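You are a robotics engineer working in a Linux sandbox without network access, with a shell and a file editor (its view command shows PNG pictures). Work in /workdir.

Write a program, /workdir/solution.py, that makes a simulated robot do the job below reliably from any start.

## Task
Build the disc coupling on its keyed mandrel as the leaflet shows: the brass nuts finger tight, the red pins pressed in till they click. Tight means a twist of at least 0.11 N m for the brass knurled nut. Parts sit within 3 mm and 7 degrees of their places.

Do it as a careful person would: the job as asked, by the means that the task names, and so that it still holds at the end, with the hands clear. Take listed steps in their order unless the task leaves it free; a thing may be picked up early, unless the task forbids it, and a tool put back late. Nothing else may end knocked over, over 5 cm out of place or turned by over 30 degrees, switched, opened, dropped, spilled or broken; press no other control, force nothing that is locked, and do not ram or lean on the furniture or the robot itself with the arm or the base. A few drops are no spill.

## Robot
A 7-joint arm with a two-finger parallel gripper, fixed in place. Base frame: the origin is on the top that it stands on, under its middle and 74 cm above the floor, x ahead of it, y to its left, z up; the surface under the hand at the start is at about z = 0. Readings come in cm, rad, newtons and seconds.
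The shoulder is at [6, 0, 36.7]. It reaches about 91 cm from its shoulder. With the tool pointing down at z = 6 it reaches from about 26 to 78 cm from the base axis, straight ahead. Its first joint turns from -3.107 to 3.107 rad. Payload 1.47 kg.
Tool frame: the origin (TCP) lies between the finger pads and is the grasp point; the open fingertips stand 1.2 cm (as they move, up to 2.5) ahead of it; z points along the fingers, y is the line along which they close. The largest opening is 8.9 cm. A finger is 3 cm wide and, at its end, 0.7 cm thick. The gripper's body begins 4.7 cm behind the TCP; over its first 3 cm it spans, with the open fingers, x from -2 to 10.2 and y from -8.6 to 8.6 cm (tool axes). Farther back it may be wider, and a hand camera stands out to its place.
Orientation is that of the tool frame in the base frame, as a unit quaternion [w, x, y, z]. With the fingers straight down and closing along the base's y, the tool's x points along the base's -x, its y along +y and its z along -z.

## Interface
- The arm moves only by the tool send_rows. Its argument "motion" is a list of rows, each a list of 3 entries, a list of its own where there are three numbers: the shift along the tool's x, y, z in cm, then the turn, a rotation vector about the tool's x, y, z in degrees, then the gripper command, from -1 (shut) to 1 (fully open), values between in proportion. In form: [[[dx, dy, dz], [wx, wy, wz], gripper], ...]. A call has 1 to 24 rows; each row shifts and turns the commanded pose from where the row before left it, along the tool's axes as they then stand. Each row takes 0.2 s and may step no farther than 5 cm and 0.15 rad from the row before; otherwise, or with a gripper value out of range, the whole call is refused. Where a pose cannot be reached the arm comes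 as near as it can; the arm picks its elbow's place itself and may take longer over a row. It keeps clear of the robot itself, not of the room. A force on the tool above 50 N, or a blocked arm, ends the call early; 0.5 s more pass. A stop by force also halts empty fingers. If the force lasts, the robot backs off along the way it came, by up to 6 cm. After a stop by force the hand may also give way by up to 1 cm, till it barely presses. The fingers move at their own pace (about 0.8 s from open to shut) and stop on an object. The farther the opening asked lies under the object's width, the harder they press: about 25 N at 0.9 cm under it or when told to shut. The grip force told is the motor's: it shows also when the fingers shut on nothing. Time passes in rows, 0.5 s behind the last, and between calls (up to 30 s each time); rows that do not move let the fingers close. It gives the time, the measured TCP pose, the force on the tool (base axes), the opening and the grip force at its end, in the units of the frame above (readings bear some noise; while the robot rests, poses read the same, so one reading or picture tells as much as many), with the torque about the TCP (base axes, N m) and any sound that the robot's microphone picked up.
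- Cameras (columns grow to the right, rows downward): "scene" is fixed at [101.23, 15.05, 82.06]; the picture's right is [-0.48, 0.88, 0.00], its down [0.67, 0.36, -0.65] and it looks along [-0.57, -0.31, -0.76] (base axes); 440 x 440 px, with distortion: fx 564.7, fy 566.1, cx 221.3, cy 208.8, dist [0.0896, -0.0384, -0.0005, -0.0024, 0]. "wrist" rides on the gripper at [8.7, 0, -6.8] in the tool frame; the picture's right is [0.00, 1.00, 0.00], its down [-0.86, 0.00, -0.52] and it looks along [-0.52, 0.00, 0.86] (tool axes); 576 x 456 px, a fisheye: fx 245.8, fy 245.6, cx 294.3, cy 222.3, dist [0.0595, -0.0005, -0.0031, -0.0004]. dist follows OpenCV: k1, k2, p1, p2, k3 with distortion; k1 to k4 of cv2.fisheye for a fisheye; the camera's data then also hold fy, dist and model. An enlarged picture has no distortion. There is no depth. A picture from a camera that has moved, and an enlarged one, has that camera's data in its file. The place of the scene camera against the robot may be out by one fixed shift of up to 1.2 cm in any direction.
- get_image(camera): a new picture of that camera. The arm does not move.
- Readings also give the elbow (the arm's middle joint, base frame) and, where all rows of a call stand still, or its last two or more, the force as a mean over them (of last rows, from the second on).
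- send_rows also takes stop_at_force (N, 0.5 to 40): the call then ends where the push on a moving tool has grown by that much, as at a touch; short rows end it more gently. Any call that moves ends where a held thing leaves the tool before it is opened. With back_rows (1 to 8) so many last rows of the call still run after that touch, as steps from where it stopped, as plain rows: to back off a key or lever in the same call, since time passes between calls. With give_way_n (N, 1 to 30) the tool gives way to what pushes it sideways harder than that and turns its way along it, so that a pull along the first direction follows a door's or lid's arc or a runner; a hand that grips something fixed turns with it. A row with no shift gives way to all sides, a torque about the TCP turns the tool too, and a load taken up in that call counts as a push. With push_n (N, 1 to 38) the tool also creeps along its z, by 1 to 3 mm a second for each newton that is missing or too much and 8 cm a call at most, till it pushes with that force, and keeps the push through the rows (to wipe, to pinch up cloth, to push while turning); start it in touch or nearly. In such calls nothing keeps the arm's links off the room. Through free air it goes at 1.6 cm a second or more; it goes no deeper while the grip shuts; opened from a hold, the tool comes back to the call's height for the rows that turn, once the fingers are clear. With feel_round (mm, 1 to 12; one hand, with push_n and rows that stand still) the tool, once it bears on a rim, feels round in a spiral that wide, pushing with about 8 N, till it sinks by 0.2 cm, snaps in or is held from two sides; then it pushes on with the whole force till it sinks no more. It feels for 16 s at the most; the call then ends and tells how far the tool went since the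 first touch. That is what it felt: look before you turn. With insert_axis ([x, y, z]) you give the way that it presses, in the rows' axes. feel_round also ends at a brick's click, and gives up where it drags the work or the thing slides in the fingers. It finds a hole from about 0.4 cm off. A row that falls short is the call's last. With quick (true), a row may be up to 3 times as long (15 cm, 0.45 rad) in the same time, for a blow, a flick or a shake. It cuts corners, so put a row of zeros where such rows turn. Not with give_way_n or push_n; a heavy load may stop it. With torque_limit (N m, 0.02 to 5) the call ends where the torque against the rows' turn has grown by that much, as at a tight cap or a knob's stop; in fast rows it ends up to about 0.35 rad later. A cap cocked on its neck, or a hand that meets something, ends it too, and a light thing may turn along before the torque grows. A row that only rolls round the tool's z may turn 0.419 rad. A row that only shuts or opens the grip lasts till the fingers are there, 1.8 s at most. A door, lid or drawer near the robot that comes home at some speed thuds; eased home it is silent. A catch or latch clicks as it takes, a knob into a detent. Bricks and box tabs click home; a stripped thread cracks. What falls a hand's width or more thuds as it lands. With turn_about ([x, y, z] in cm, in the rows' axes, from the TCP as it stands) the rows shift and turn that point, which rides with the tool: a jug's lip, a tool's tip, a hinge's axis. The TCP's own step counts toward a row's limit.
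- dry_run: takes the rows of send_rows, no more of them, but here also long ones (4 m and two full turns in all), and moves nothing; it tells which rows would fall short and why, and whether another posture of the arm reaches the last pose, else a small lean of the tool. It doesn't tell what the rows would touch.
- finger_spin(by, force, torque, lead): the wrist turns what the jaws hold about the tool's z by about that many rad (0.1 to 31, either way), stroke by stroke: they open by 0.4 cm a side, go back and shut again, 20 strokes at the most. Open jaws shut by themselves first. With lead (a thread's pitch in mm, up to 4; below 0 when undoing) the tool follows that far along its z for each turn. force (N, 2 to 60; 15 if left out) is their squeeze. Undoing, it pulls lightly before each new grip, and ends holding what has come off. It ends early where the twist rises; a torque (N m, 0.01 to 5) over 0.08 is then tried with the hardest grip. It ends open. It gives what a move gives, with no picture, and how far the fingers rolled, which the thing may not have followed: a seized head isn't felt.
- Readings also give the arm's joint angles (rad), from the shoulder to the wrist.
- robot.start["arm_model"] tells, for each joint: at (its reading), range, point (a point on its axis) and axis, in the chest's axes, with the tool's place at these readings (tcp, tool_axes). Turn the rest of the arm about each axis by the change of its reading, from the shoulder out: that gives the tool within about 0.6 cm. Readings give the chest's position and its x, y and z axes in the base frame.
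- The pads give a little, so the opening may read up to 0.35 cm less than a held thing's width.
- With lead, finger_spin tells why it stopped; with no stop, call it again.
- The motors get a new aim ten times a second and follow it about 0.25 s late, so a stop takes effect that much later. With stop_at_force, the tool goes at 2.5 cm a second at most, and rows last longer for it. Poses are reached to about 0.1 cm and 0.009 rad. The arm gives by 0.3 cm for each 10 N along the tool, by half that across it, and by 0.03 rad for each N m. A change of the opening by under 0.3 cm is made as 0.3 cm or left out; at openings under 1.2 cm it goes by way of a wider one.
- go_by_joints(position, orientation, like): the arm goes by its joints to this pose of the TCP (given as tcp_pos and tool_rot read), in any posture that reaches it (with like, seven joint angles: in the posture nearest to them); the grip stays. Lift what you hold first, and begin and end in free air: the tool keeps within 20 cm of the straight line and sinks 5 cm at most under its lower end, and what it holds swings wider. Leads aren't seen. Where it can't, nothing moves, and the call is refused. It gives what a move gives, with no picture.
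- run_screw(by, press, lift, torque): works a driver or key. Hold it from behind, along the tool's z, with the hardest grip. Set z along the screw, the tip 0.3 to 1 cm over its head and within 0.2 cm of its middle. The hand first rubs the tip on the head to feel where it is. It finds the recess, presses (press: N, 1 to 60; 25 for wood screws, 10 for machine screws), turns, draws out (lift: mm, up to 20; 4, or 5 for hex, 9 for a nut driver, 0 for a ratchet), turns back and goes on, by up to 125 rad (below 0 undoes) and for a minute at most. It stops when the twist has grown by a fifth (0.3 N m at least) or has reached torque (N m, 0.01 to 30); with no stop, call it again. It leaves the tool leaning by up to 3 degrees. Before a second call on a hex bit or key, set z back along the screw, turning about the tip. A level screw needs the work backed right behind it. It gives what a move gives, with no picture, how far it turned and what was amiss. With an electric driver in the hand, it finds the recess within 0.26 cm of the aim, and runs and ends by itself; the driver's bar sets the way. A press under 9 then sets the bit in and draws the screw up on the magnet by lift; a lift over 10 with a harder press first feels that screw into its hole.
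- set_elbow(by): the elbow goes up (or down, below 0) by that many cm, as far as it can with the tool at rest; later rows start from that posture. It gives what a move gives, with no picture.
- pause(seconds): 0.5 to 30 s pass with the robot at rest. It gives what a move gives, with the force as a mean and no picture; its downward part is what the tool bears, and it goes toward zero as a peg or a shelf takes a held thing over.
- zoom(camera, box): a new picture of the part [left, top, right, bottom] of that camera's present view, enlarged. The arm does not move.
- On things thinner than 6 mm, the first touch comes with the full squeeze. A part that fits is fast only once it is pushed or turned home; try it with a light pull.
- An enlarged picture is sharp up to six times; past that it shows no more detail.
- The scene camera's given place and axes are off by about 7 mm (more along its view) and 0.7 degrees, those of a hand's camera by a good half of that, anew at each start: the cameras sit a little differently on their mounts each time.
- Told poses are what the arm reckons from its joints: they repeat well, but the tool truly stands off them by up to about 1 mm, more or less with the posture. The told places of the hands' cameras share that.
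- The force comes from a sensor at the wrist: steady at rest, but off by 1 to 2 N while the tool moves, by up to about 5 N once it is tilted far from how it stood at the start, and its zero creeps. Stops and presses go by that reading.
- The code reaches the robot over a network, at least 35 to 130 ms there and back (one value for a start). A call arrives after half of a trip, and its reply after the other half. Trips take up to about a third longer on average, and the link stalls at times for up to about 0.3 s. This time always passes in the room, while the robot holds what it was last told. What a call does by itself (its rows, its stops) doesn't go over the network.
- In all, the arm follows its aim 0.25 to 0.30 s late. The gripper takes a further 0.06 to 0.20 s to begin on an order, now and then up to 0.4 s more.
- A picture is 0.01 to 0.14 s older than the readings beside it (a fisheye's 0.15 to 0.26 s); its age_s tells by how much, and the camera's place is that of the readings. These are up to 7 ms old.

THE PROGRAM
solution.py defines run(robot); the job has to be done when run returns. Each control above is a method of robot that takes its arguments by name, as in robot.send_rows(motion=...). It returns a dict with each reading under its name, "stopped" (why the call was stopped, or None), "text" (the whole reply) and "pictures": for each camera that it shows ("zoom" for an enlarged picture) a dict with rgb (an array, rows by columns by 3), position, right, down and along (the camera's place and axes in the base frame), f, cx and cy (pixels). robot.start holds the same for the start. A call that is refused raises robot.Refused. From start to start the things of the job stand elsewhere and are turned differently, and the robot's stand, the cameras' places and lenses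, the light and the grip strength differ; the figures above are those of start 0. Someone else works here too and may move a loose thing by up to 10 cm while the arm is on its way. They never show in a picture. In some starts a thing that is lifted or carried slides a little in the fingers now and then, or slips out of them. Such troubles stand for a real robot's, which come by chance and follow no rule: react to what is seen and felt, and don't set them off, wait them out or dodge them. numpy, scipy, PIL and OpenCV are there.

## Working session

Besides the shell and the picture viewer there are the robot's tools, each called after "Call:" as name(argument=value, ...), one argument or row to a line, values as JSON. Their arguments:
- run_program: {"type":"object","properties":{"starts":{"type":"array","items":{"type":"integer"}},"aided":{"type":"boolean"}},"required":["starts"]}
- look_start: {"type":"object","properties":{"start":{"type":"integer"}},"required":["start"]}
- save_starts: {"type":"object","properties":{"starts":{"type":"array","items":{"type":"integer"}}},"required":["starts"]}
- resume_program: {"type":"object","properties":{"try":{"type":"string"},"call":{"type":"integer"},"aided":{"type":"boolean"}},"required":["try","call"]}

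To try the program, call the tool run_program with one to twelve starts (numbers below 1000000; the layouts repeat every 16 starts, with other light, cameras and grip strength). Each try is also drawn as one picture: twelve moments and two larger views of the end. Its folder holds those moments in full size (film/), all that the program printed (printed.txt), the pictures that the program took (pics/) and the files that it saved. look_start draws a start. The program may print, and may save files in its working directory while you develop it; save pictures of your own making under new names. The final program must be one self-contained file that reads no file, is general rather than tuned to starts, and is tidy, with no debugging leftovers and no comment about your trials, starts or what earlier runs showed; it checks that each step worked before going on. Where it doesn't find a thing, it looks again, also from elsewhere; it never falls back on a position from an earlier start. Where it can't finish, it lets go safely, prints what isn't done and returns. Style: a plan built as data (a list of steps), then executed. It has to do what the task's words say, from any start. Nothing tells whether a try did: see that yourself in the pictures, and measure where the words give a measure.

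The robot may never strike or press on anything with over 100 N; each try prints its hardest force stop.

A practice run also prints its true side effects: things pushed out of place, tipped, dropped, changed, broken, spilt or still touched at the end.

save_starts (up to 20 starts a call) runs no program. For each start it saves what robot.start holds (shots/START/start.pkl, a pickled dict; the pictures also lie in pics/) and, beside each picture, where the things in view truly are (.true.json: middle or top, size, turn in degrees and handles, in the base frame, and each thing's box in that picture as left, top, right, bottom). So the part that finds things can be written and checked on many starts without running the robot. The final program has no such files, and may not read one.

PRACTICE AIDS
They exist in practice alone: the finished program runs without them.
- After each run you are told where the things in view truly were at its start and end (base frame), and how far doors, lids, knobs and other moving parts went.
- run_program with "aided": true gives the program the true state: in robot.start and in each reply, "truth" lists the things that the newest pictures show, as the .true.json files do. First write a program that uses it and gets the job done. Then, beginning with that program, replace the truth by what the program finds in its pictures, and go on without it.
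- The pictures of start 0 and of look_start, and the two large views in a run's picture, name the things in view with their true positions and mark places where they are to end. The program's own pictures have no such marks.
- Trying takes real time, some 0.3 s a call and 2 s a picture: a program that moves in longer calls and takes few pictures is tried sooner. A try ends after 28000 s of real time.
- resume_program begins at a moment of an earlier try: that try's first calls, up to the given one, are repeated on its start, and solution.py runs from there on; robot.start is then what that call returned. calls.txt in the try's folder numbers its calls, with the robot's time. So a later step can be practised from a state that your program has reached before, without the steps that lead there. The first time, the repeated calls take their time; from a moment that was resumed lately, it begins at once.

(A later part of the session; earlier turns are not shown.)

```bash
cd /workdir; cat src/c_vision.py src/d_arm.py
```

```text
# ---------------------------------------------------------------- pictures

Body = namedtuple("Body", "shape pose")
Fit = namedtuple("Fit", "pose quality")


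def sample(image, pixels):
    """The image's values at an array of (column, row) places."""
    flat = np.asarray(pixels, np.float32).reshape(-1, 2)
    padded = np.zeros((-(-len(flat) // 512) * 512 or 512, 2), np.float32)
    padded[:len(flat)] = flat
    values = cv2.remap(image, padded.reshape(-1, 512, 2), None, cv2.INTER_LINEAR,
                       borderMode=cv2.BORDER_REPLICATE)
    return values.reshape(len(padded), -1)[:len(flat)].reshape(pixels.shape[:-1] + image.shape[2:])


def chroma(rgb):
    """Red against green and blue against green, whatever the brightness."""
    return (rgb[..., ::2] - rgb[..., 1:2]) / (rgb.sum(axis=-1, keepdims=True) + 0.06)


def edge_features(rgb):
    return np.dstack([(rgb.mean(axis=2) + 0.02) ** 0.6, 1.2 * chroma(rgb)]).astype(np.float32)


def edge_field(features, floor):
    """Edge strength (0 to 1) times the cosine and sine of twice the gradient's angle."""
    dx, dy = (cv2.Sobel(features, cv2.CV_32F, *order, scale=1 / 8) for order in ((1, 0), (0, 1)))
    xx, yy, xy = (dx * dx).sum(axis=2), (dy * dy).sum(axis=2), (dx * dy).sum(axis=2)
    return np.dstack([xx - yy, 2 * xy]) / (xx + yy + floor ** 2)[..., None]


class Mount:
    """By how much a camera truly stands off its told pose."""

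    def __init__(self):
        self.error = np.eye(4)


class Shot:
    """A picture with its camera and the bodies that block its view, such as the hand."""

    def __init__(self, picture, mount, hand=None):
        self.lens = {key: value for key, value in picture.items() if key != "rgb"}
        self.rgb = np.asarray(picture["rgb"], np.float32) / 255
        axes = np.column_stack([picture["right"], picture["down"], picture["along"]])
        self.told = frame(picture["position"], Rotation.from_matrix(axes).as_matrix())
        self.mount, self.hand, self.blockers = mount, hand, [hand] if hand else []
        self.smooth = cv2.GaussianBlur(self.rgb, (0, 0), 0.8)
        self.features = edge_features(self.smooth)

    @property
    def pose(self):
        return self.told @ self.mount.error

    @property
    def eye(self):
        return self.pose[:3, 3]

    def project(self, points, camera=None):
        local = apply(inverse(self.pose if camera is None else camera), points)
        lens, flat, depth = self.lens, local[..., :2], local[..., 2:]
        if lens.get("model") == "fisheye":
            radius = np.linalg.norm(flat, axis=-1, keepdims=True) + 1e-9
            angle = np.minimum(np.arctan2(radius, depth), 1.5)
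            flat = flat * angle * np.polyval([*lens["dist"][::-1], 1], angle ** 2) / radius
        else:
            flat = flat / np.maximum(depth, 1e-3)
            if lens.get("model") == "radial":
                square = np.minimum((flat ** 2).sum(axis=-1, keepdims=True), 1.0)
                flat = flat * (1 + square * (lens["dist"][0] + square * lens["dist"][1]))
        return flat * [lens["f"], lens.get("fy", lens["f"])] + [lens["cx"], lens["cy"]]

    def contains(self, pixels, border=3):
        height, width = self.rgb.shape[:2]
        inside = ((pixels > border) & (pixels < [width - 1 - border, height - 1 - border]))
        inside = inside.all(axis=-1)
        if self.lens.get("model") == "fisheye":
            centre = [self.lens["cx"], self.lens["cy"]]
            inside &= np.linalg.norm(pixels - centre, axis=-1) < 1.05 * self.lens["f"]
        return inside

    def scale(self, point):
        """Pixels per cm at a point."""
        local = apply(inverse(self.pose), point)
        fisheye = self.lens.get("model") == "fisheye"
        return self.lens["f"] / max(np.linalg.norm(local) if fisheye else local[2], 1.0)

    def sees(self, points, others=()):
        seen = self.contains(self.project(points))
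        for shape, pose in [*others, *self.blockers]:
            back = inverse(pose)
            seen &= ~shape.hides(apply(back, points), apply(back, self.eye), 0.03)
        return seen

    def visible_edges(self, body, others=()):
        """The body's edge samples, in its own frame, that nothing hides."""
        eye = apply(inverse(body.pose), self.eye)
        edges = body.shape.edges(eye)
        edges = edges[~body.shape.hides(edges[:, :3], eye, -0.03)]
        return edges[self.sees(apply(body.pose, edges[:, :3]), others)]

    def outline(self, edges):
        """Where edge samples fall in the picture, and their normals there."""
        pixels = self.project(edges[..., :3])
        along = self.project(edges[..., :3] + 0.01 * edges[..., 3:]) - pixels
        along /= np.linalg.norm(along, axis=-1, keepdims=True) + 1e-12
        return pixels, along[..., ::-1] * [1, -1]

    def nearest_edges(self, pixels, normals, reach):
        """Offset along each normal to the most likely edge, and that edge's contrast."""
        steps = np.arange(-reach - 2, reach + 3)
        places = pixels[:, None] + steps[:, None] * normals[:, None]
        beside = (normals[:, ::-1] * [1, -1])[:, None]
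        profile = sum(sample(self.features, places + k * beside) for k in (-1.5, 0, 1.5)) / 3
        slope = np.linalg.norm(profile[:, 2:] - profile[:, :-2], axis=-1)
        before, middle, after = slope[:, :-2], slope[:, 1:-1], slope[:, 2:]
        peaks = (middle >= before) & (middle >= after)
        merit = peaks * np.sqrt(middle) * np.exp(-1.4 * (steps[2:-2] / reach) ** 2)
        best = np.arange(len(pixels)), merit.argmax(axis=1)
        bend = np.minimum(before[best] - 2 * middle[best] + after[best], -1e-6)
        offset = steps[2:-2][best[1]] + np.clip(0.5 * (before[best] - after[best]) / bend, -1, 1)
        return offset, middle[best] * peaks[best]


Match = namedtuple("Match", "shot points targets normals weights scale")


def match_edges(body, shot, others, reach):
    """Pairs the body's visible edge samples with edges up to `reach` cm from them."""
    edges = shot.visible_edges(body, others)
    scale = shot.scale(body.pose[:3, 3])
    pixels, normals = shot.outline(moved(body.pose, edges))
    offset, contrast = shot.nearest_edges(pixels, normals, max(3, int(reach * scale)))
    return Match(shot, edges[:, :3], pixels + offset[:, None] * normals, normals,
                 np.clip((contrast - 0.012) / 0.04, 0, 1), scale)


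def misses(match, pose, camera=None):
    """How far, in pixels, the samples lie from their edges."""
    pixels = match.shot.project(apply(pose, match.points), camera)
    return ((pixels - match.targets) * match.normals).sum(axis=1)


def support(matches, pose):
    """The share of the edge samples that lie on a clear edge."""
    hits = np.concatenate([(abs(misses(m, pose)) < max(1.0, 0.03 * m.scale)) * m.weights
                           for m in matches])
    return float(hits.sum() / max(len(hits), 25))


def robust_step(residuals, weights, noise, value, spread):
    """Re-weighted least squares about `value`, whose prior is zero give or take `spread`."""
    base = residuals(value)
    slopes = np.column_stack([(residuals(value + step) - base) / 1e-4
                              for step in 1e-4 * np.eye(len(value))])
    change = np.zeros(len(value))
    for _ in range(5):
        trust = weights / (1 + ((base + slopes @ change) / noise) ** 2) / (4 * noise) ** 2
        weighted = slopes.T * trust
        change = np.linalg.solve(weighted @ slopes + np.diag(spread ** -2.0),
                                 -weighted @ base - value / spread ** 2)
    return value + change


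def refine(body, shots, spread, others=(), pivot=None, start=None, reach=0.2):
    """Fits a body's pose to pictures.

    The pose may differ from `body.pose` by about `spread`: shifts along and turns about the
    axes of the frame `pivot`.  The search begins at `start`.
    """
    pivot = frame(body.pose[:3, 3]) if pivot is None else pivot
    spread, rest = np.asarray(spread, float), inverse(pivot) @ body.pose

    def pose_at(value):
        return pivot @ twist(value) @ rest

    value = np.zeros(6) if start is None else untwist(inverse(pivot) @ start @ inverse(rest))
    for span in np.geomspace(reach, 0.05, 5):
        matches = [match_edges(Body(body.shape, pose_at(value)), s, others, span) for s in shots]
        noise = np.concatenate([np.full(len(m.points), max(0.5, span * m.scale / 5))
                                for m in matches])
        value = robust_step(lambda v: np.concatenate([misses(m, pose_at(v)) for m in matches]),
                            np.concatenate([m.weights for m in matches]), noise, value, spread)
    return Fit(pose_at(value), support(matches, pose_at(value)))


def best_guesses(body, shot, pivot, ranges, others, count):
    """Tries a grid of poses about `pivot` and returns the best, unlike each other.

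    `ranges` maps an axis (0 to 2 shifts, 3 to 5 turns) to its half range and step.
    """
    axes = [np.arange(-int(half / step + 0.5), int(half / step + 0.5) + 1) * step
            for half, step in (ranges.get(axis, (0, 1)) for axis in range(6))]
    steps = np.array([ranges.get(axis, (0, 1))[1] for axis in range(6)])
    edges = shot.visible_edges(body, others)
    if len(edges) < 10:
        return [body.pose]
    rest = inverse(pivot) @ body.pose
    edges = moved(rest, edges[::len(edges) // 160 + 1])
    blur = max(0.7, 0.5 * min(ranges[a][1] for a in ranges if a < 3) * shot.scale(pivot[:3, 3]))
    field = cv2.GaussianBlur(edge_field(shot.features, 0.012), (0, 0), blur)
    shifts = np.array(list(product(*axes[:3])))
    values, scores = [], []
    for rotation in product(*axes[3:]):
        turned = moved(pivot @ turn(*rotation), edges)
        normals = shot.outline(turned)[1]
        wanted = np.column_stack([normals[:, 0] ** 2 - normals[:, 1] ** 2, 2 * normals.prod(1)])
        pixels = shot.project(turned[:, :3] + (shifts @ pivot[:3, :3].T)[:, None])
        scores.append((sample(field, pixels) * wanted).sum(axis=2).mean(axis=1))
        values.append(np.hstack([shifts, np.tile(rotation, (len(shifts), 1))]))
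    values, scores, guesses = np.vstack(values), np.concatenate(scores), []
    for _ in range(count):
        value = values[scores.argmax()]
        guesses.append(pivot @ twist(value) @ rest)
        scores[(abs(values - value) / steps).max(axis=1) < 1.5] = -1
    return guesses


def locate(body, shots, ranges, spread, others=(), pivot=None, count=4):
    """A coarse search in the first picture, then the best fit to all of them."""
    pivot = frame(body.pose[:3, 3]) if pivot is None else pivot
    fits = [refine(body, shots, spread, others, pivot, guess, reach=1.3 * ranges[0][1] + 0.02)
            for guess in best_guesses(body, shots[0], pivot, ranges, others, count)]
    return max(fits, key=lambda fit: fit.quality)


def locate_plate(plate, shot, reach):
    ranges = {0: (reach, 0.25), 1: (reach, 0.25), 2: (1.5, 0.5), 5: (4 * reach * DEG, 2.5 * DEG)}
    return locate(Body(SHAPES["mandrel"], plate), [shot], ranges, [3, 3, 2, 0.02, 0.02, 1])


def calibrate(mount, plate, shots):
    """Fits the camera's mounting error and the plate's place together to several views."""
    shape = SHAPES["mandrel"]
    spread = np.array([0.5] * 3 + [0.01] * 3 + [5, 5, 0.005, 1e-3, 1e-3, 1])
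    fits = [(shot, locate_plate(plate, shot, 1.5)) for shot in shots]
    views = [(shot, fit.pose) for shot, fit in fits if fit.quality > 0.5]
    if len(views) < 2:
        raise Setback("the mandrel's plate is not in clear view")
    value = np.concatenate([untwist(mount.error), np.zeros(6)])

    def residuals(v):
        return np.concatenate([misses(m, plate @ twist(v[6:]), m.shot.told @ twist(v[:6]))
                               for m in matches])

    matches = [match_edges(Body(shape, pose), shot, (), 0.06) for shot, pose in views]
    for noise in (20, 5, 1.5, 0.8, 0.6, 0.6):
        value = robust_step(residuals, np.concatenate([m.weights for m in matches]), noise,
                            value, spread)
        mount.error, pose = twist(value[:6]), plate @ twist(value[6:])
        if noise < 1:
            matches = [match_edges(Body(shape, pose), shot, (), 0.1) for shot, _ in views]
    return Fit(levelled(pose), support(matches, pose))


def brightness(shots, points, others=()):
    """Median brightness of those of the points that the pictures show; None if too few."""
    values = np.concatenate([sample(shot.smooth, shot.project(points)).mean(axis=1)
                             [shot.sees(points, others)] for shot in shots])
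    return float(np.median(values)) if len(values) >= 3 else None


def turn_to_key(plate, shots):
    """The plate's pose, of two like ones, that has the black key on its x axis."""
    key = [(1.15, 0, z) for z in np.arange(2, 7, 0.5)]
    post = Body(Shape([(disc(0.95), 0, MANDREL_TOP)]), plate)
    return min((plate, plate @ turn(z=np.pi)),
               key=lambda pose: brightness(shots, apply(pose, key), [post]) or 1)


# ---------------------------------------------------------------- the arm

class Kinematics:
    """The arm's model, for many postures at once."""

    def __init__(self, start):
        model, chest = start["arm_model"], np.array(start["chest position"])
        self.rest = np.array(model["at"])
        self.low, self.high = np.array(model["range"]).T + [[0.06], [-0.06]]
        self.points = np.array(model["point"]) + chest
        self.axes = np.array(model["axis"]) / np.linalg.norm(model["axis"], axis=1)[:, None]
        self.tool = frame(np.array(model["tcp"]) + chest,
                          Rotation.from_matrix(np.array(model["tool_axes"]).T).as_matrix())
        self.shoulder = self.points[1]

    def forward(self, joints):
        """Tool poses, and a point on and the direction of each joint's axis."""
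        rotation, offset = np.tile(np.eye(3), (len(joints), 1, 1)), np.zeros((len(joints), 3))
        points, axes = [], []
        for point, axis, angle in zip(self.points, self.axes, (joints - self.rest).T):
            points.append(rotation @ point + offset)
            axes.append(rotation @ axis)
            rotation = rotation @ Rotation.from_rotvec(angle[:, None] * axis).as_matrix()
            offset = points[-1] - rotation @ point
        poses = np.tile(np.eye(4), (len(joints), 1, 1))
        poses[:, :3, :3], poses[:, :3, 3] = rotation, offset
        return poses @ self.tool, np.stack(points, axis=1), np.stack(axes, axis=1)

    def descend(self, targets, joints, rounds=40):
        """Damped least squares from the given postures; also tells which arrived."""
        joints = np.clip(joints, self.low, self.high)
        for _ in range(rounds):
            poses, points, axes = self.forward(joints)
            turns = targets[:, :3, :3] @ poses[:, :3, :3].transpose(0, 2, 1)
            error = np.hstack([(targets[:, :3, 3] - poses[:, :3, 3]) / 30,
                               Rotation.from_matrix(turns).as_rotvec()])
            if abs(error).max() < 1e-4:
                break
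            slopes = np.concatenate([np.cross(axes, poses[:, None, :3, 3] - points) / 30, axes], 2)
            ease = np.tile([1, 1, 0.3, 1, 0.7, 1, 1], (len(joints), 1))
            for _ in range(2):
                eased = slopes * ease[..., None]
                normal = eased.transpose(0, 2, 1) @ eased + 4e-4 * np.eye(6)
                step = (eased @ np.linalg.solve(normal, error[..., None]))[..., 0] * ease
                ease = ease * ~(((joints <= self.low) & (step < 0))
                                | ((joints >= self.high) & (step > 0)))
            step /= np.maximum(1, abs(step).max(axis=1) / 0.4)[:, None]
            joints = np.clip(joints + step, self.low, self.high)
        return joints, np.linalg.norm(error, axis=1) < 2e-3

    def strain(self, joints):
        """How far a posture is from an easy one: elbow up, joints well within their ranges."""
        room = np.minimum(joints - self.low, self.high - joints)
        return (abs(joints[..., 2]) + 0.3 * abs(joints[..., 4])
                + 3 * np.clip(0.3 - room, 0, None).sum(axis=-1)
                + 3 * np.clip(0.8 - joints[..., 3], 0, None))

    def wrist(self, poses):
        """Where the wrist is, from the shoulder, for each tool pose."""
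        return poses[:, :3, 3] - 22 * poses[:, :3, 2] - self.shoulder

    def solve(self, targets):
        """The easiest posture for each pose, and its strain (infinite if out of reach)."""
        targets = np.asarray(targets)
        bearing = np.arctan2(*self.wrist(targets)[:, 1::-1].T)
        heading = np.arctan2(targets[:, 0, 1], -targets[:, 1, 1])
        seeds = np.tile([0, 0.3, 0, 2.1, 0, 0.7, 0], (3, len(targets), 1))
        seeds[..., 0] = bearing
        seeds[..., 6] = wrap(bearing - heading + np.array([[0], [0.9], [-0.9]]))
        joints, arrived = self.descend(np.tile(targets, (3, 1, 1)), seeds.reshape(-1, 7))
        strain = np.where(arrived, self.strain(joints), np.inf).reshape(3, -1)
        best = strain.argmin(axis=0), np.arange(len(targets))
        return joints.reshape(3, -1, 7)[best], strain[best]

    def follow(self, target, joints):
        """The posture near `joints` that reaches the pose, or None."""
        joints, arrived = self.descend(target[None], np.array([joints], float))
        return joints[0] if arrived[0] else None


class Refusal(Setback):
    """The robot would not make a move."""


class Arm:
    """The robot's controls, in terms of poses, with its latest readings."""

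    def __init__(self, robot):
        self.robot, self.model = robot, Kinematics(robot.start)
        self.mount, self.grip = Mount(), 1.0
        self.note(robot.start)
        self.aimed, self.wide = self.pose, Shot(robot.start["pictures"]["wrist"], self.mount)
        self.camera = inverse(self.pose) @ self.wide.told

    def note(self, reply):
        w, x, y, z = reply["tool_rot"]
        self.pose = frame(reply["tcp_pos"], Rotation.from_quat([x, y, z, w]).as_matrix())
        self.joints, self.opening = np.array(reply["joint angles"]), reply["opening"]
        self.force = np.array(reply.get("mean force", reply["wrist_force"]))
        self.reply = reply
        return reply

    def command(self, name, **arguments):
        try:
            return self.note(getattr(self.robot, name)(**arguments))
        except self.robot.Refused as refusal:
            raise Refusal(f"{name} was refused: {refusal}") from None

    def rows(self, start, target, step):
        """Rows along the straight line between two poses."""
        change = untwist(inverse(start) @ target)
        count = int(np.ceil(max(np.linalg.norm(change[:3]) / step,
                                np.linalg.norm(change[3:]) / 0.12, 1)))
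        turns = Rotation.from_rotvec(np.arange(count)[:, None] * change[3:] / count)
        return [[offset.tolist(), (change[3:] / count / DEG).tolist(), self.grip]
                for offset in turns.inv().apply(change[:3] / count)]

    def still(self, count):
        return [[[0, 0, 0], [0, 0, 0], self.grip]] * count

    def glide(self, target, step=2.0, **options):
        """Moves in a straight line; tells whether it got there without being stopped.

        Rows count from the commanded pose, about which the arm scatters a little, so only a
        share of the last miss is made good.
        """
        start = between(self.aimed, self.pose, 0.3)
        rows, self.aimed = self.rows(start, target, step), target
        for first in range(0, len(rows), 24):
            if self.command("send_rows", motion=rows[first:first + 24], **options)["stopped"]:
                way, gone = (target - start)[:3, 3], (self.pose - start)[:3, 3]
                self.aimed = between(start, target, np.clip(gone @ way / (way @ way + 1e-9), 0, 1))
                return False
        return True

    def can_glide(self, target):
        rows = self.rows(self.pose, target, 5.0)
        return len(rows) <= 24 and not self.robot.dry_run(motion=rows).get("would fall short")

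    def swing(self, posture):
        """Goes by the joints, in legs short enough to keep to an even course."""
        legs = int(np.ceil((abs(posture - self.joints) / [*[0.8] * 6, 1.7]).max()))
        for joints in np.linspace(self.joints, posture, legs + 1)[1:]:
            course = self.model.forward(np.linspace(self.joints, joints, 3)[1:])[0]
            x, y, z, w = Rotation.from_matrix(course[-1, :3, :3]).as_quat().tolist()
            try:
                self.command("go_by_joints", position=course[-1, :3, 3].tolist(),
                             orientation=[w, x, y, z], like=joints.tolist())
                self.aimed = self.pose if self.reply["stopped"] else course[-1]
            except Refusal:
                for pose in course:
                    if not (self.can_glide(pose) and self.glide(pose)):
                        raise
            if self.reply["stopped"]:
                raise Setback(f"the arm was stopped on its way: {self.reply['stopped']}")

    def jaws(self, opening):
        self.grip = float(np.clip(2 * opening / MAX_OPENING - 1, -1, 1))
        self.command("send_rows", motion=self.still(1))

    def settle(self):
        self.command("pause", seconds=0.5)

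    def hand(self):
        return Body(hand_shape(self.opening), self.pose)

    def picture(self):
        return Shot(self.robot.get_image(camera="wrist")["pictures"]["wrist"], self.mount,
                    self.hand())

    def close_up(self, points, margin=0.5):
        """An enlarged picture that takes in the points and `margin` cm round them."""
        camera = self.pose @ self.camera @ self.mount.error
        points = np.reshape(points, (-1, 3))
        pixels = self.wide.project(points, camera)
        border = margin * self.wide.lens["f"] / np.linalg.norm(points[0] - camera[:3, 3])
        half = np.clip(np.ptp(pixels, axis=0).max() / 2 + border, 46, 165)
        size = np.array(self.wide.rgb.shape[1::-1])
        centre = np.clip((pixels.min(axis=0) + pixels.max(axis=0)) / 2, half, size - half)
        box = [int(value) for value in (*(centre - half), *(centre + half))]
        return Shot(self.robot.zoom(camera="wrist", box=box)["pictures"]["zoom"], self.mount,
                    self.hand())
```

```bash
cd /workdir; cat src/e_bench.py
```

```text
# ---------------------------------------------------------------- the bench

SEARCH_RANGE, TAPE_TINT = 46, (0.125, -0.185)
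WAIST = {"spacer bush": BUSH_HEIGHT / 2, "brass nut": NUT_HEIGHT / 2, "red pin": 2.6}
RADIUS = {"spacer bush": 0.7, "brass nut": 0.8, "red pin": 0.7}
# For each kind, the height of its telling outline and the turn after which that repeats.
OUTLINES = {"pin block": (2.4, np.pi), "nut block": (1.0, np.pi),
            "studded hub": (HUB_HEIGHT, THIRD), "drilled hub": (FLANGE, THIRD),
            "flex ring": (RING_THICKNESS, THIRD), "brass nut": (NUT_HEIGHT, DEG),
            "spacer bush": (BUSH_HEIGHT, DEG)}
UPRIGHT = [0.3, 0.3, 0.01, 1e-4, 1e-4, 0.1]
# How a kind can rest: for each tilt of its axis, in degrees, how high its middle then is.
LYING, PROPPED, INVERTED = 90, 112, 180
STANCES = {"spacer bush": {0: 0.5, LYING: 0.7}, "brass nut": {0: 0.8, LYING: 0.8, INVERTED: 0.8},
           "red pin": {LYING: 0.7, PROPPED: 0.87, INVERTED: 0.6},
           "studded hub": {0: 0, 62.7: 1.69, 108: 3.6, INVERTED: STUD_TOP},
           "drilled hub": {0: 0, 117.3: 2.97, INVERTED: HUB_HEIGHT}, "flex ring": {0: 0}}


class Grid:
    """Square cells over a patch of the bench; arrays on it are indexed [y, x]."""

    def __init__(self, centre, half, cell):
        self.cell, self.size = cell, int(2 * half / cell)
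        self.corner = np.asarray(centre[:2], float) - half

    def points(self, z):
        x, y = np.meshgrid(*(self.corner[:, None] + self.cell * np.arange(self.size)))
        return np.dstack([x, y, np.full_like(x, z)])

    def place(self, row, column):
        return self.corner + self.cell * np.array([column, row])

    def index(self, points):
        cells = np.rint((points[..., :2] - self.corner) / self.cell).astype(int)
        cells = np.clip(cells, 0, self.size - 1)
        return cells[..., 1], cells[..., 0]

    def stencil(self, half):
        steps = self.cell * np.arange(-int(half / self.cell), int(half / self.cell) + 1)
        return np.meshgrid(steps, steps)

    def grow(self, mask, by):
        """The mask grown by so many cm, or shrunk if that is negative."""
        if by < 0:
            return ~self.grow(mask == 0, -by)
        distance = cv2.distanceTransform((mask == 0).astype(np.uint8), cv2.DIST_L2, 5)
        return distance * self.cell <= by

    def peaks(self, score, floor, apart, count):
        score, found = score.copy(), []
        while len(found) < count and score.max() > floor:
            row, column = np.unravel_index(score.argmax(), score.shape)
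            found.append((row, column))
            cv2.circle(score, (int(column), int(row)), int(apart / self.cell), -1, -1)
        return found


def mean_over(image, stencil):
    return cv2.filter2D(image.astype(np.float32), -1, (stencil / stencil.sum()).astype(np.float32),
                        borderType=cv2.BORDER_CONSTANT)


def plate_guesses(shots):
    """Likely poses of the mandrel's plate: blue rectangles of its size with green round them."""
    grid = Grid((10, 0), 85, 0.5)
    points, blue, green, views = grid.points(PLATE_TOP), 0, 0, 0
    for shot in shots:
        pixels = shot.project(points)
        rgb = sample(shot.smooth, pixels)
        seen = shot.contains(pixels) & (rgb.mean(axis=2) > 0.12)
        red_tint, blue_tint = np.moveaxis(chroma(rgb), 2, 0)
        blue = blue + seen * ((blue_tint > 0.03) & (red_tint < -0.05))
        green = green + seen * ((blue_tint < -0.02) & (red_tint < -0.03))
        views = views + seen
    blue, green = blue / np.maximum(views, 1), green / np.maximum(views, 1)
    x, y = grid.stencil(10)
    yaws, scores = np.arange(0, np.pi, 7.5 * DEG), []
    for yaw in yaws:
        distance = slab(-4.8, 4.8, -5.2, 5.2)(*polar(np.hypot(x, y), np.arctan2(y, x) - yaw))
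        scores.append(mean_over(blue - green, distance < 0)
                      + mean_over(green - blue, (distance > 0) & (distance < 2)))
    scores = np.array(scores)
    return [shift(*grid.place(*cell)) @ turn(z=yaws[scores[:, cell[0], cell[1]].argmax()])
            for cell in grid.peaks(scores.max(axis=0), 0.7, 8, 3)]


def bench_tint(shots, plate):
    """The chroma of the bench top, as seen round the plate."""
    places = apply(plate, [(*polar(radius, angle), 0) for radius in (9, 12, 15)
                           for angle in np.arange(0, 2 * np.pi, 0.1)])
    return np.median(np.vstack([chroma(sample(shot.smooth, shot.project(places)))
                                [shot.sees(places)] for shot in shots]), axis=0)


def patches(mask, area):
    """The mask without its specks and without patches smaller than `area`."""
    mask = cv2.morphologyEx(mask.astype(np.uint8), cv2.MORPH_OPEN, np.ones((3, 3)))
    _, labels, stats, _ = cv2.connectedComponentsWithStats(mask)
    return mask & (stats[:, cv2.CC_STAT_AREA] > area)[labels]


def bare_bench(shot, tint, known):
    """The pixels that show the bare bench top, the yellow tape on it or the `known` points."""
    colour, lit = chroma(shot.smooth) - tint, shot.smooth.mean(axis=2) > 0.09
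    bare = patches(lit & (np.linalg.norm(colour, axis=2) < 0.042), 150)
    marks = patches(lit & (np.linalg.norm(colour - TAPE_TINT, axis=2) < 0.045), 300)
    pixels = shot.project(known)
    marks[tuple(pixels[shot.contains(pixels, 0)].astype(int).T[::-1])] = 1
    return (bare | cv2.dilate(marks, np.ones((9, 9)))).astype(np.float32)


def carve(grid, shots, tint, plate, known):
    """How high unknown things may stand on each cell, and on which cells parts may lie.

    Air is free where some picture shows the bare bench through it.  A large hidden area is
    taken for a leaflet, whose face leans away from the plate.
    """
    masks, ground = [bare_bench(shot, tint, known) for shot in shots], grid.points(0)

    def free(points):
        pixels = [shot.project(points) for shot in shots]
        return np.any([(sample(mask, where) > 0.7) & shot.contains(where)
                       for shot, mask, where in zip(shots, masks, pixels)], axis=0)

    bare = grid.grow(grid.grow(free(ground), -0.5), 0.5)
    outline = cv2.convexHull(cv2.findNonZero(bare.astype(np.uint8)))
    top = grid.grow(cv2.fillConvexPoly(np.zeros(bare.shape, np.uint8), outline, 1), -1.5)
    hidden = ~bare
    for shot, mask in zip(shots, masks):
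        pixels = shot.project(ground)
        fingertips = shot.project(apply(shot.hand.pose, (FINGER_HALF_WIDTH, 0, 2.5)))[1]
        hidden |= (shot.contains(pixels) & (pixels[..., 1] < fingertips - 15)
                   & (sample(mask, pixels) < 0.5))
    from_stand = STAND.solids[0][0](ground[..., 0], ground[..., 1])
    hidden &= from_stand > 3
    large = hidden & grid.grow(grid.grow(hidden, -8), 11)
    large = top & grid.grow(grid.grow(large, 5), -5)
    heights, small = np.float32(STAND_TOP * (from_stand < 0.2)), top & hidden & ~large
    levels = [0.8, 1.2, *np.arange(1.6, 4.1, 0.6), *np.arange(5, 10)]
    for z, above in zip(levels, levels[1:]):
        heights[small] = np.where(free(ground[small] + z * UP), heights[small], above)
    heights = np.maximum(heights, 7 * (grid.grow(heights > 6.5, 1) & (from_stand > 2)))
    heights[np.linalg.norm(ground, axis=2) < COLUMN_RADIUS] = COLUMN_TOP
    inward = -np.sign((ground - plate[:3, 3]) @ plate[:3, 0])[..., None] * plate[:3, 0]
    behind = large.copy()
    for depth in np.arange(0.5, 10, 0.5):
        heights[behind] = min(TALLEST, 3 * depth + 1)
        behind &= large[grid.index(ground + depth * inward)]
    return heights, top & ~grid.grow(large, -1.5) & (from_stand > 0)


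def from_above(grid, shots, z, values, channels=2):
    """The mean over the pictures of `values` of each, laid flat on the plane at height z."""
    points = grid.points(z)
    coarse = points[2::4, 2::4]
    total, views = np.zeros((2, *points.shape[:2], channels), np.float32)
    for shot in shots:
        in_view = np.uint8(shot.sees(coarse.reshape(-1, 3))).reshape(coarse.shape[:2])
        in_view = cv2.resize(cv2.erode(in_view, np.ones((3, 3))), points.shape[:2])
        left, top, width, height = cv2.boundingRect(in_view)
        window = np.s_[top:top + height, left:left + width]
        if width:
            total[window] += in_view[window][..., None] * values(shot, shot.project(points[window]))
            views[window] += in_view[window][..., None]
    return total / np.maximum(views, 1.3)


def colours(shot, pixels):
    return sample(shot.features, pixels) * [0.4, 1, 1]


def outline_guesses(grid, shots, shape, z, yaws, count):
    """Upright poses where the edges of a shape at height z match those in the pictures."""
    field = from_above(grid, shots, z, lambda s, at: edge_field(sample(s.features, at), 0.015))
    field = cv2.GaussianBlur(field, (0, 0), 0.7)
    middle, scores = int(shape.extent / grid.cell) + 1, []
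    for yaw in yaws:
        edges = moved(turn(z=yaw), shape.rims[abs(shape.rims[:, 2] - z) < 0.1])
        columns, rows = (np.rint(edges[:, :2] / grid.cell).astype(int) + middle).T
        kernel = np.zeros((2 * middle + 1, 2 * middle + 1, 2), np.float32)
        dx, dy = edges[:, 3:5].T
        wanted = np.column_stack([dy ** 2 - dx ** 2, -2 * dx * dy])
        np.add.at(kernel, (rows, columns), wanted / len(edges))
        scores.append(sum(cv2.filter2D(field[..., k], -1, kernel[..., k]) for k in (0, 1)))
    scores = np.array(scores)
    return [shift(*grid.place(*cell)) @ turn(z=yaws[scores[:, cell[0], cell[1]].argmax()])
            for cell in grid.peaks(scores.max(axis=0), 0.15, 1.2, count)]


class Part:
    """A thing of the job, where it was last seen and, on the stack, which slot it takes."""

    def __init__(self, kind, pose, slot=None):
        self.kind, self.pose, self.slot = kind, pose, slot

    @property
    def overturned(self):
        return self.kind in OVERTURNED and self.tilt > 0

    @property
    def shape(self):
        return (OVERTURNED if self.overturned else SHAPES)[self.kind]

    @property
    def body(self):
        return Body(self.shape, self.pose)

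    @property
    def middle(self):
        """The middle of a sleeve or of a pin's head; for other things, that of the foot."""
        return apply(self.pose, (0, 0, WAIST.get(self.kind, 0)))

    @property
    def tilt(self):
        """The tilt of the stance that is nearest to the part's pose."""
        seen = lean_between(self.pose, frame()) / DEG
        return min((0, *STANCES.get(self.kind, ())), key=lambda tilt: abs(tilt - seen))

    @property
    def heading(self):
        """The way that the foot of a part on its side points."""
        return np.arctan2(-self.pose[1, 2], -self.pose[0, 2])

    @property
    def points(self):
        return apply(self.pose, self.shape.skin)

    def covers(self, place, margin=0.4):
        """Whether the part, seen from above, comes within `margin` of a place."""
        points = np.vstack([self.points, self.middle])
        return np.hypot(*(points[:, :2] - place[:2]).T).min() < margin


def joined(parts):
    """Upright parts as one body, in the frame of the first."""
    def placed(outline, back):
        return lambda x, y: outline(*(row[0] * x + row[1] * y + row[3] for row in back[:2]))

    solids, rims, barrels = [], [], []
    for part in parts:
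        local = inverse(parts[0].pose) @ part.pose
        solids += [(placed(outline, inverse(local)), bottom + local[2, 3], top + local[2, 3])
                   for outline, bottom, top in part.shape.solids]
        barrels += [(*apply(local, (x, y, 0))[:2], radius, bottom + local[2, 3], top + local[2, 3])
                    for x, y, radius, bottom, top in part.shape.barrels]
        rims.append(moved(local, part.shape.rims))
    return Body(Shape(solids, rims, barrels), parts[0].pose)


def resting(kind, place, heading, tilt):
    """A part that rests on `place` in one of its stances, with its foot towards `heading`."""
    middle = shift(*place[:2], place[2] + STANCES[kind][tilt]) @ turn(z=heading)
    arm_up = turn(y=-tilt * DEG) @ turn(z=np.pi * (kind == "studded hub"))
    return Part(kind, middle @ arm_up @ shift(z=-WAIST.get(kind, 0)))


def locate_loose(part, shots, others=(), reach=0.6, swivel=9 * DEG, count=4):
    """Fits a resting part that may have shifted and turned about the vertical.

    An inverted nut gets a bonus, since it matches the upright outline nearly as well.
    """
    rounded, propped = part.kind in WAIST and part.tilt in (0, INVERTED), part.tilt == PROPPED
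    ranges = {0: (reach, reach / 6), 1: (reach, reach / 6), 5: (0 if rounded else swivel, 3 * DEG)}
    spread = [reach / 2, reach / 2, 0.015 + 0.1 * propped, 1e-4, 0.003 + 0.1 * propped, 0.2]
    pose, quality = locate(part.body, shots, ranges, spread, others,
                           frame(part.middle) @ turn(z=part.heading), count)
    return Fit(pose, quality + 0.13 * (part.kind == "brass nut" and part.tilt == INVERTED))


def identify(kind, place, shots, others=()):
    """The best fit of a part that rests near `place`, whichever way up and round."""
    fits = []
    for tilt in STANCES[kind]:
        count = 12 if tilt % INVERTED else 1 if kind in WAIST else 4
        fits += [locate_loose(resting(kind, place, heading, tilt), shots[:1], others,
                              0.6 if kind in WAIST else 2.4, 15 * DEG, 1)
                 for heading in np.arange(count) * 30 * DEG]
    fits.sort(key=lambda fit: -fit.quality)
    return max((locate_loose(Part(kind, fit.pose), shots, others, 0.3, 6 * DEG, 1)
                for fit in fits[:3]), key=lambda fit: fit.quality)


def newcomers(shots, earlier, vacated, plate, kind):
    """Blobs of a part's size that are new or lie at `vacated` points, the likeliest first."""
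    size = 1 if kind in WAIST else 3
    grid = Grid(plate[:3, 3], SEARCH_RANGE, 0.125 * size)
    now, before = (mean_over(from_above(grid, views, 0.6 + size / 2, colours, 3),
                             disc(0.6 * size)(*grid.stencil(0.7 * size)) < 0)
                   for views in (shots, earlier))
    moved_off = np.zeros(before.shape[:2], bool)
    moved_off[grid.index(vacated)] = True
    before[grid.grow(moved_off, size)] = 0
    around = [np.roll(now, step, (0, 1))
              for step in np.rint(polar(13, np.arange(16) * np.pi / 8)).astype(int).T]
    contrast = np.min([np.linalg.norm(now - other, axis=2) for other in [before, *around]], axis=0)
    contrast /= 1 + (np.linalg.norm(grid.points(0) - plate[:3, 3], axis=2) / 32) ** 4
    return [grid.place(*cell) for cell in grid.peaks(contrast, 0.008, 1.3 * size, 200)]


def shank_heading(head, shots):
    """The way from a pin's head along which a narrow streak stands out from its ground."""
    headings = np.arange(0, 2 * np.pi, 4 * DEG)
    strip = np.array([[(x, y, 0) for x in np.arange(1.0, 2.3, 0.2)] for y in (-0.55, 0, 0.55)])
    points, score = np.array([head + apply(turn(z=heading), strip) for heading in headings]), 0
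    for shot in shots:
        left, middle, right = np.moveaxis(sample(shot.features, shot.project(points)), 1, 0)
        score += np.minimum(*np.linalg.norm([middle - left, middle - right], axis=-1)).mean(axis=1)
    return headings[(score + np.roll(score, 1) + np.roll(score, -1)).argmax()]


def turn_to_keyway(pose, shots, others=()):
    """The hub's pose among three like ones that has the dark keyway on its x axis."""
    slot = [(x, y, HUB_HEIGHT) for x in (1.13, 1.2, 1.27) for y in (-0.15, 0, 0.15)]
    poses = [pose @ turn(z=angle) for angle in KEY_SIDE]
    return min(poses, key=lambda p: brightness(shots, apply(p, slot), others) or 1)


def top_tint(part, shots, tint):
    """How much redder and bluer than the bench a sleeve's top looks in each picture."""
    points = apply(part.pose, arc(0.55, 2 * WAIST[part.kind], 12)[:, :3])
    return np.array([np.median(chroma(sample(shot.smooth, shot.project(points))), axis=0) - tint
                     for shot in shots]).T


def has_its_colour(part, shots, tint):
    """Whether a small part, in any stance, looks red, brassy or grey as it should."""
    if part.kind not in WAIST:
        return True
    points = part.points
    top = points[points[:, 2] > points[:, 2].max() - 0.25]
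    top = top[np.linalg.norm(top - part.middle, axis=1) < 1.1]
    if not len(top):
        return True
    red, blue = np.median([np.median(chroma(sample(shot.smooth, shot.project(top))), axis=0)
                           for shot in shots], axis=0) - tint
    return red > 0.03 and part.kind == ("red pin" if red > 0.22 else
                                        "brass nut" if blue < -0.02 else "spacer bush")


def facing(shots, place):
    """The pictures that show a place, the one from straightest above first."""
    return sorted((shot for shot in shots if shot.sees(np.array([place], float))[0]),
                  key=lambda shot: np.hypot(*(shot.eye - place)[:2]))


def find_pins(shots, plate, is_open):
    grid, pins = Grid(plate[:3, 3], SEARCH_RANGE, 0.125), []
    redness = from_above(grid, shots, 1.0, lambda shot, at: chroma(sample(shot.smooth, at)))
    redness = mean_over(np.minimum(redness[..., 0], 0.4), disc(0.6)(*grid.stencil(0.7)) < 0)
    for cell in grid.peaks(redness, 0.23, 1.2, 12):
        head = np.array([*grid.place(*cell), 0.9])
        views = facing(shots, head)[:3]
        if views and is_open(head):
            heading = shank_heading(head, views)
            tip = apply(inverse(plate), head + [*polar(WAIST["red pin"], heading), 0])
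            tilt = PROPPED if SHAPES["mandrel"].covers(tip, 0.1) else LYING
            fit = locate_loose(resting("red pin", head * [1, 1, 0], heading, tilt), views)
            if fit.quality > 0.3:
                pins.append(Part("red pin", fit.pose))
    return pins


def rate_upright(kind, shots, plate, tint, is_open):
    """Upright things of a kind that the pictures may show, each with the quality of its fit."""
    (z, symmetry), sleeve = OUTLINES[kind], kind in WAIST
    grid = Grid(plate[:3, 3], SEARCH_RANGE, 0.125 if sleeve else 0.2)
    yaws = np.arange(0, symmetry, 4 * DEG)
    for guess in outline_guesses(grid, shots, SHAPES[kind], z, yaws, 20 if sleeve else 2):
        views = facing(shots, guess[:3, 3])[:3]
        if views and is_open(guess[:3, 3]):
            pose, quality = refine(Body(SHAPES[kind], guess), views, UPRIGHT, reach=0.25)
            part = Part(kind, turn_to_keyway(pose, views) if "hub" in kind else pose)
            if sleeve:
                red, blue = top_tint(part, views, tint)
                quality += 0.15 if (blue.min() < -0.02) == (kind == "brass nut") else -0.1
                quality *= red.max() > 0.03
            yield quality, part


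def find_parts(shots, plate, tint, is_open):
    """The loose things that stand or lie wherever `is_open` allows, the surest first."""
    found = find_pins(shots, plate, is_open)

    def vacant(place):
        return is_open(place) and not any(part.covers(place) for part in found)

    for kinds in (OUTLINES.keys() - WAIST.keys(), OUTLINES.keys() & WAIST.keys()):
        rated = [pair for kind in kinds for pair in rate_upright(kind, shots, plate, tint, vacant)]
        for quality, part in sorted(rated, key=lambda pair: -pair[0]):
            if quality > 0.6 and vacant(part.middle):
                found.append(part)
    return found
```

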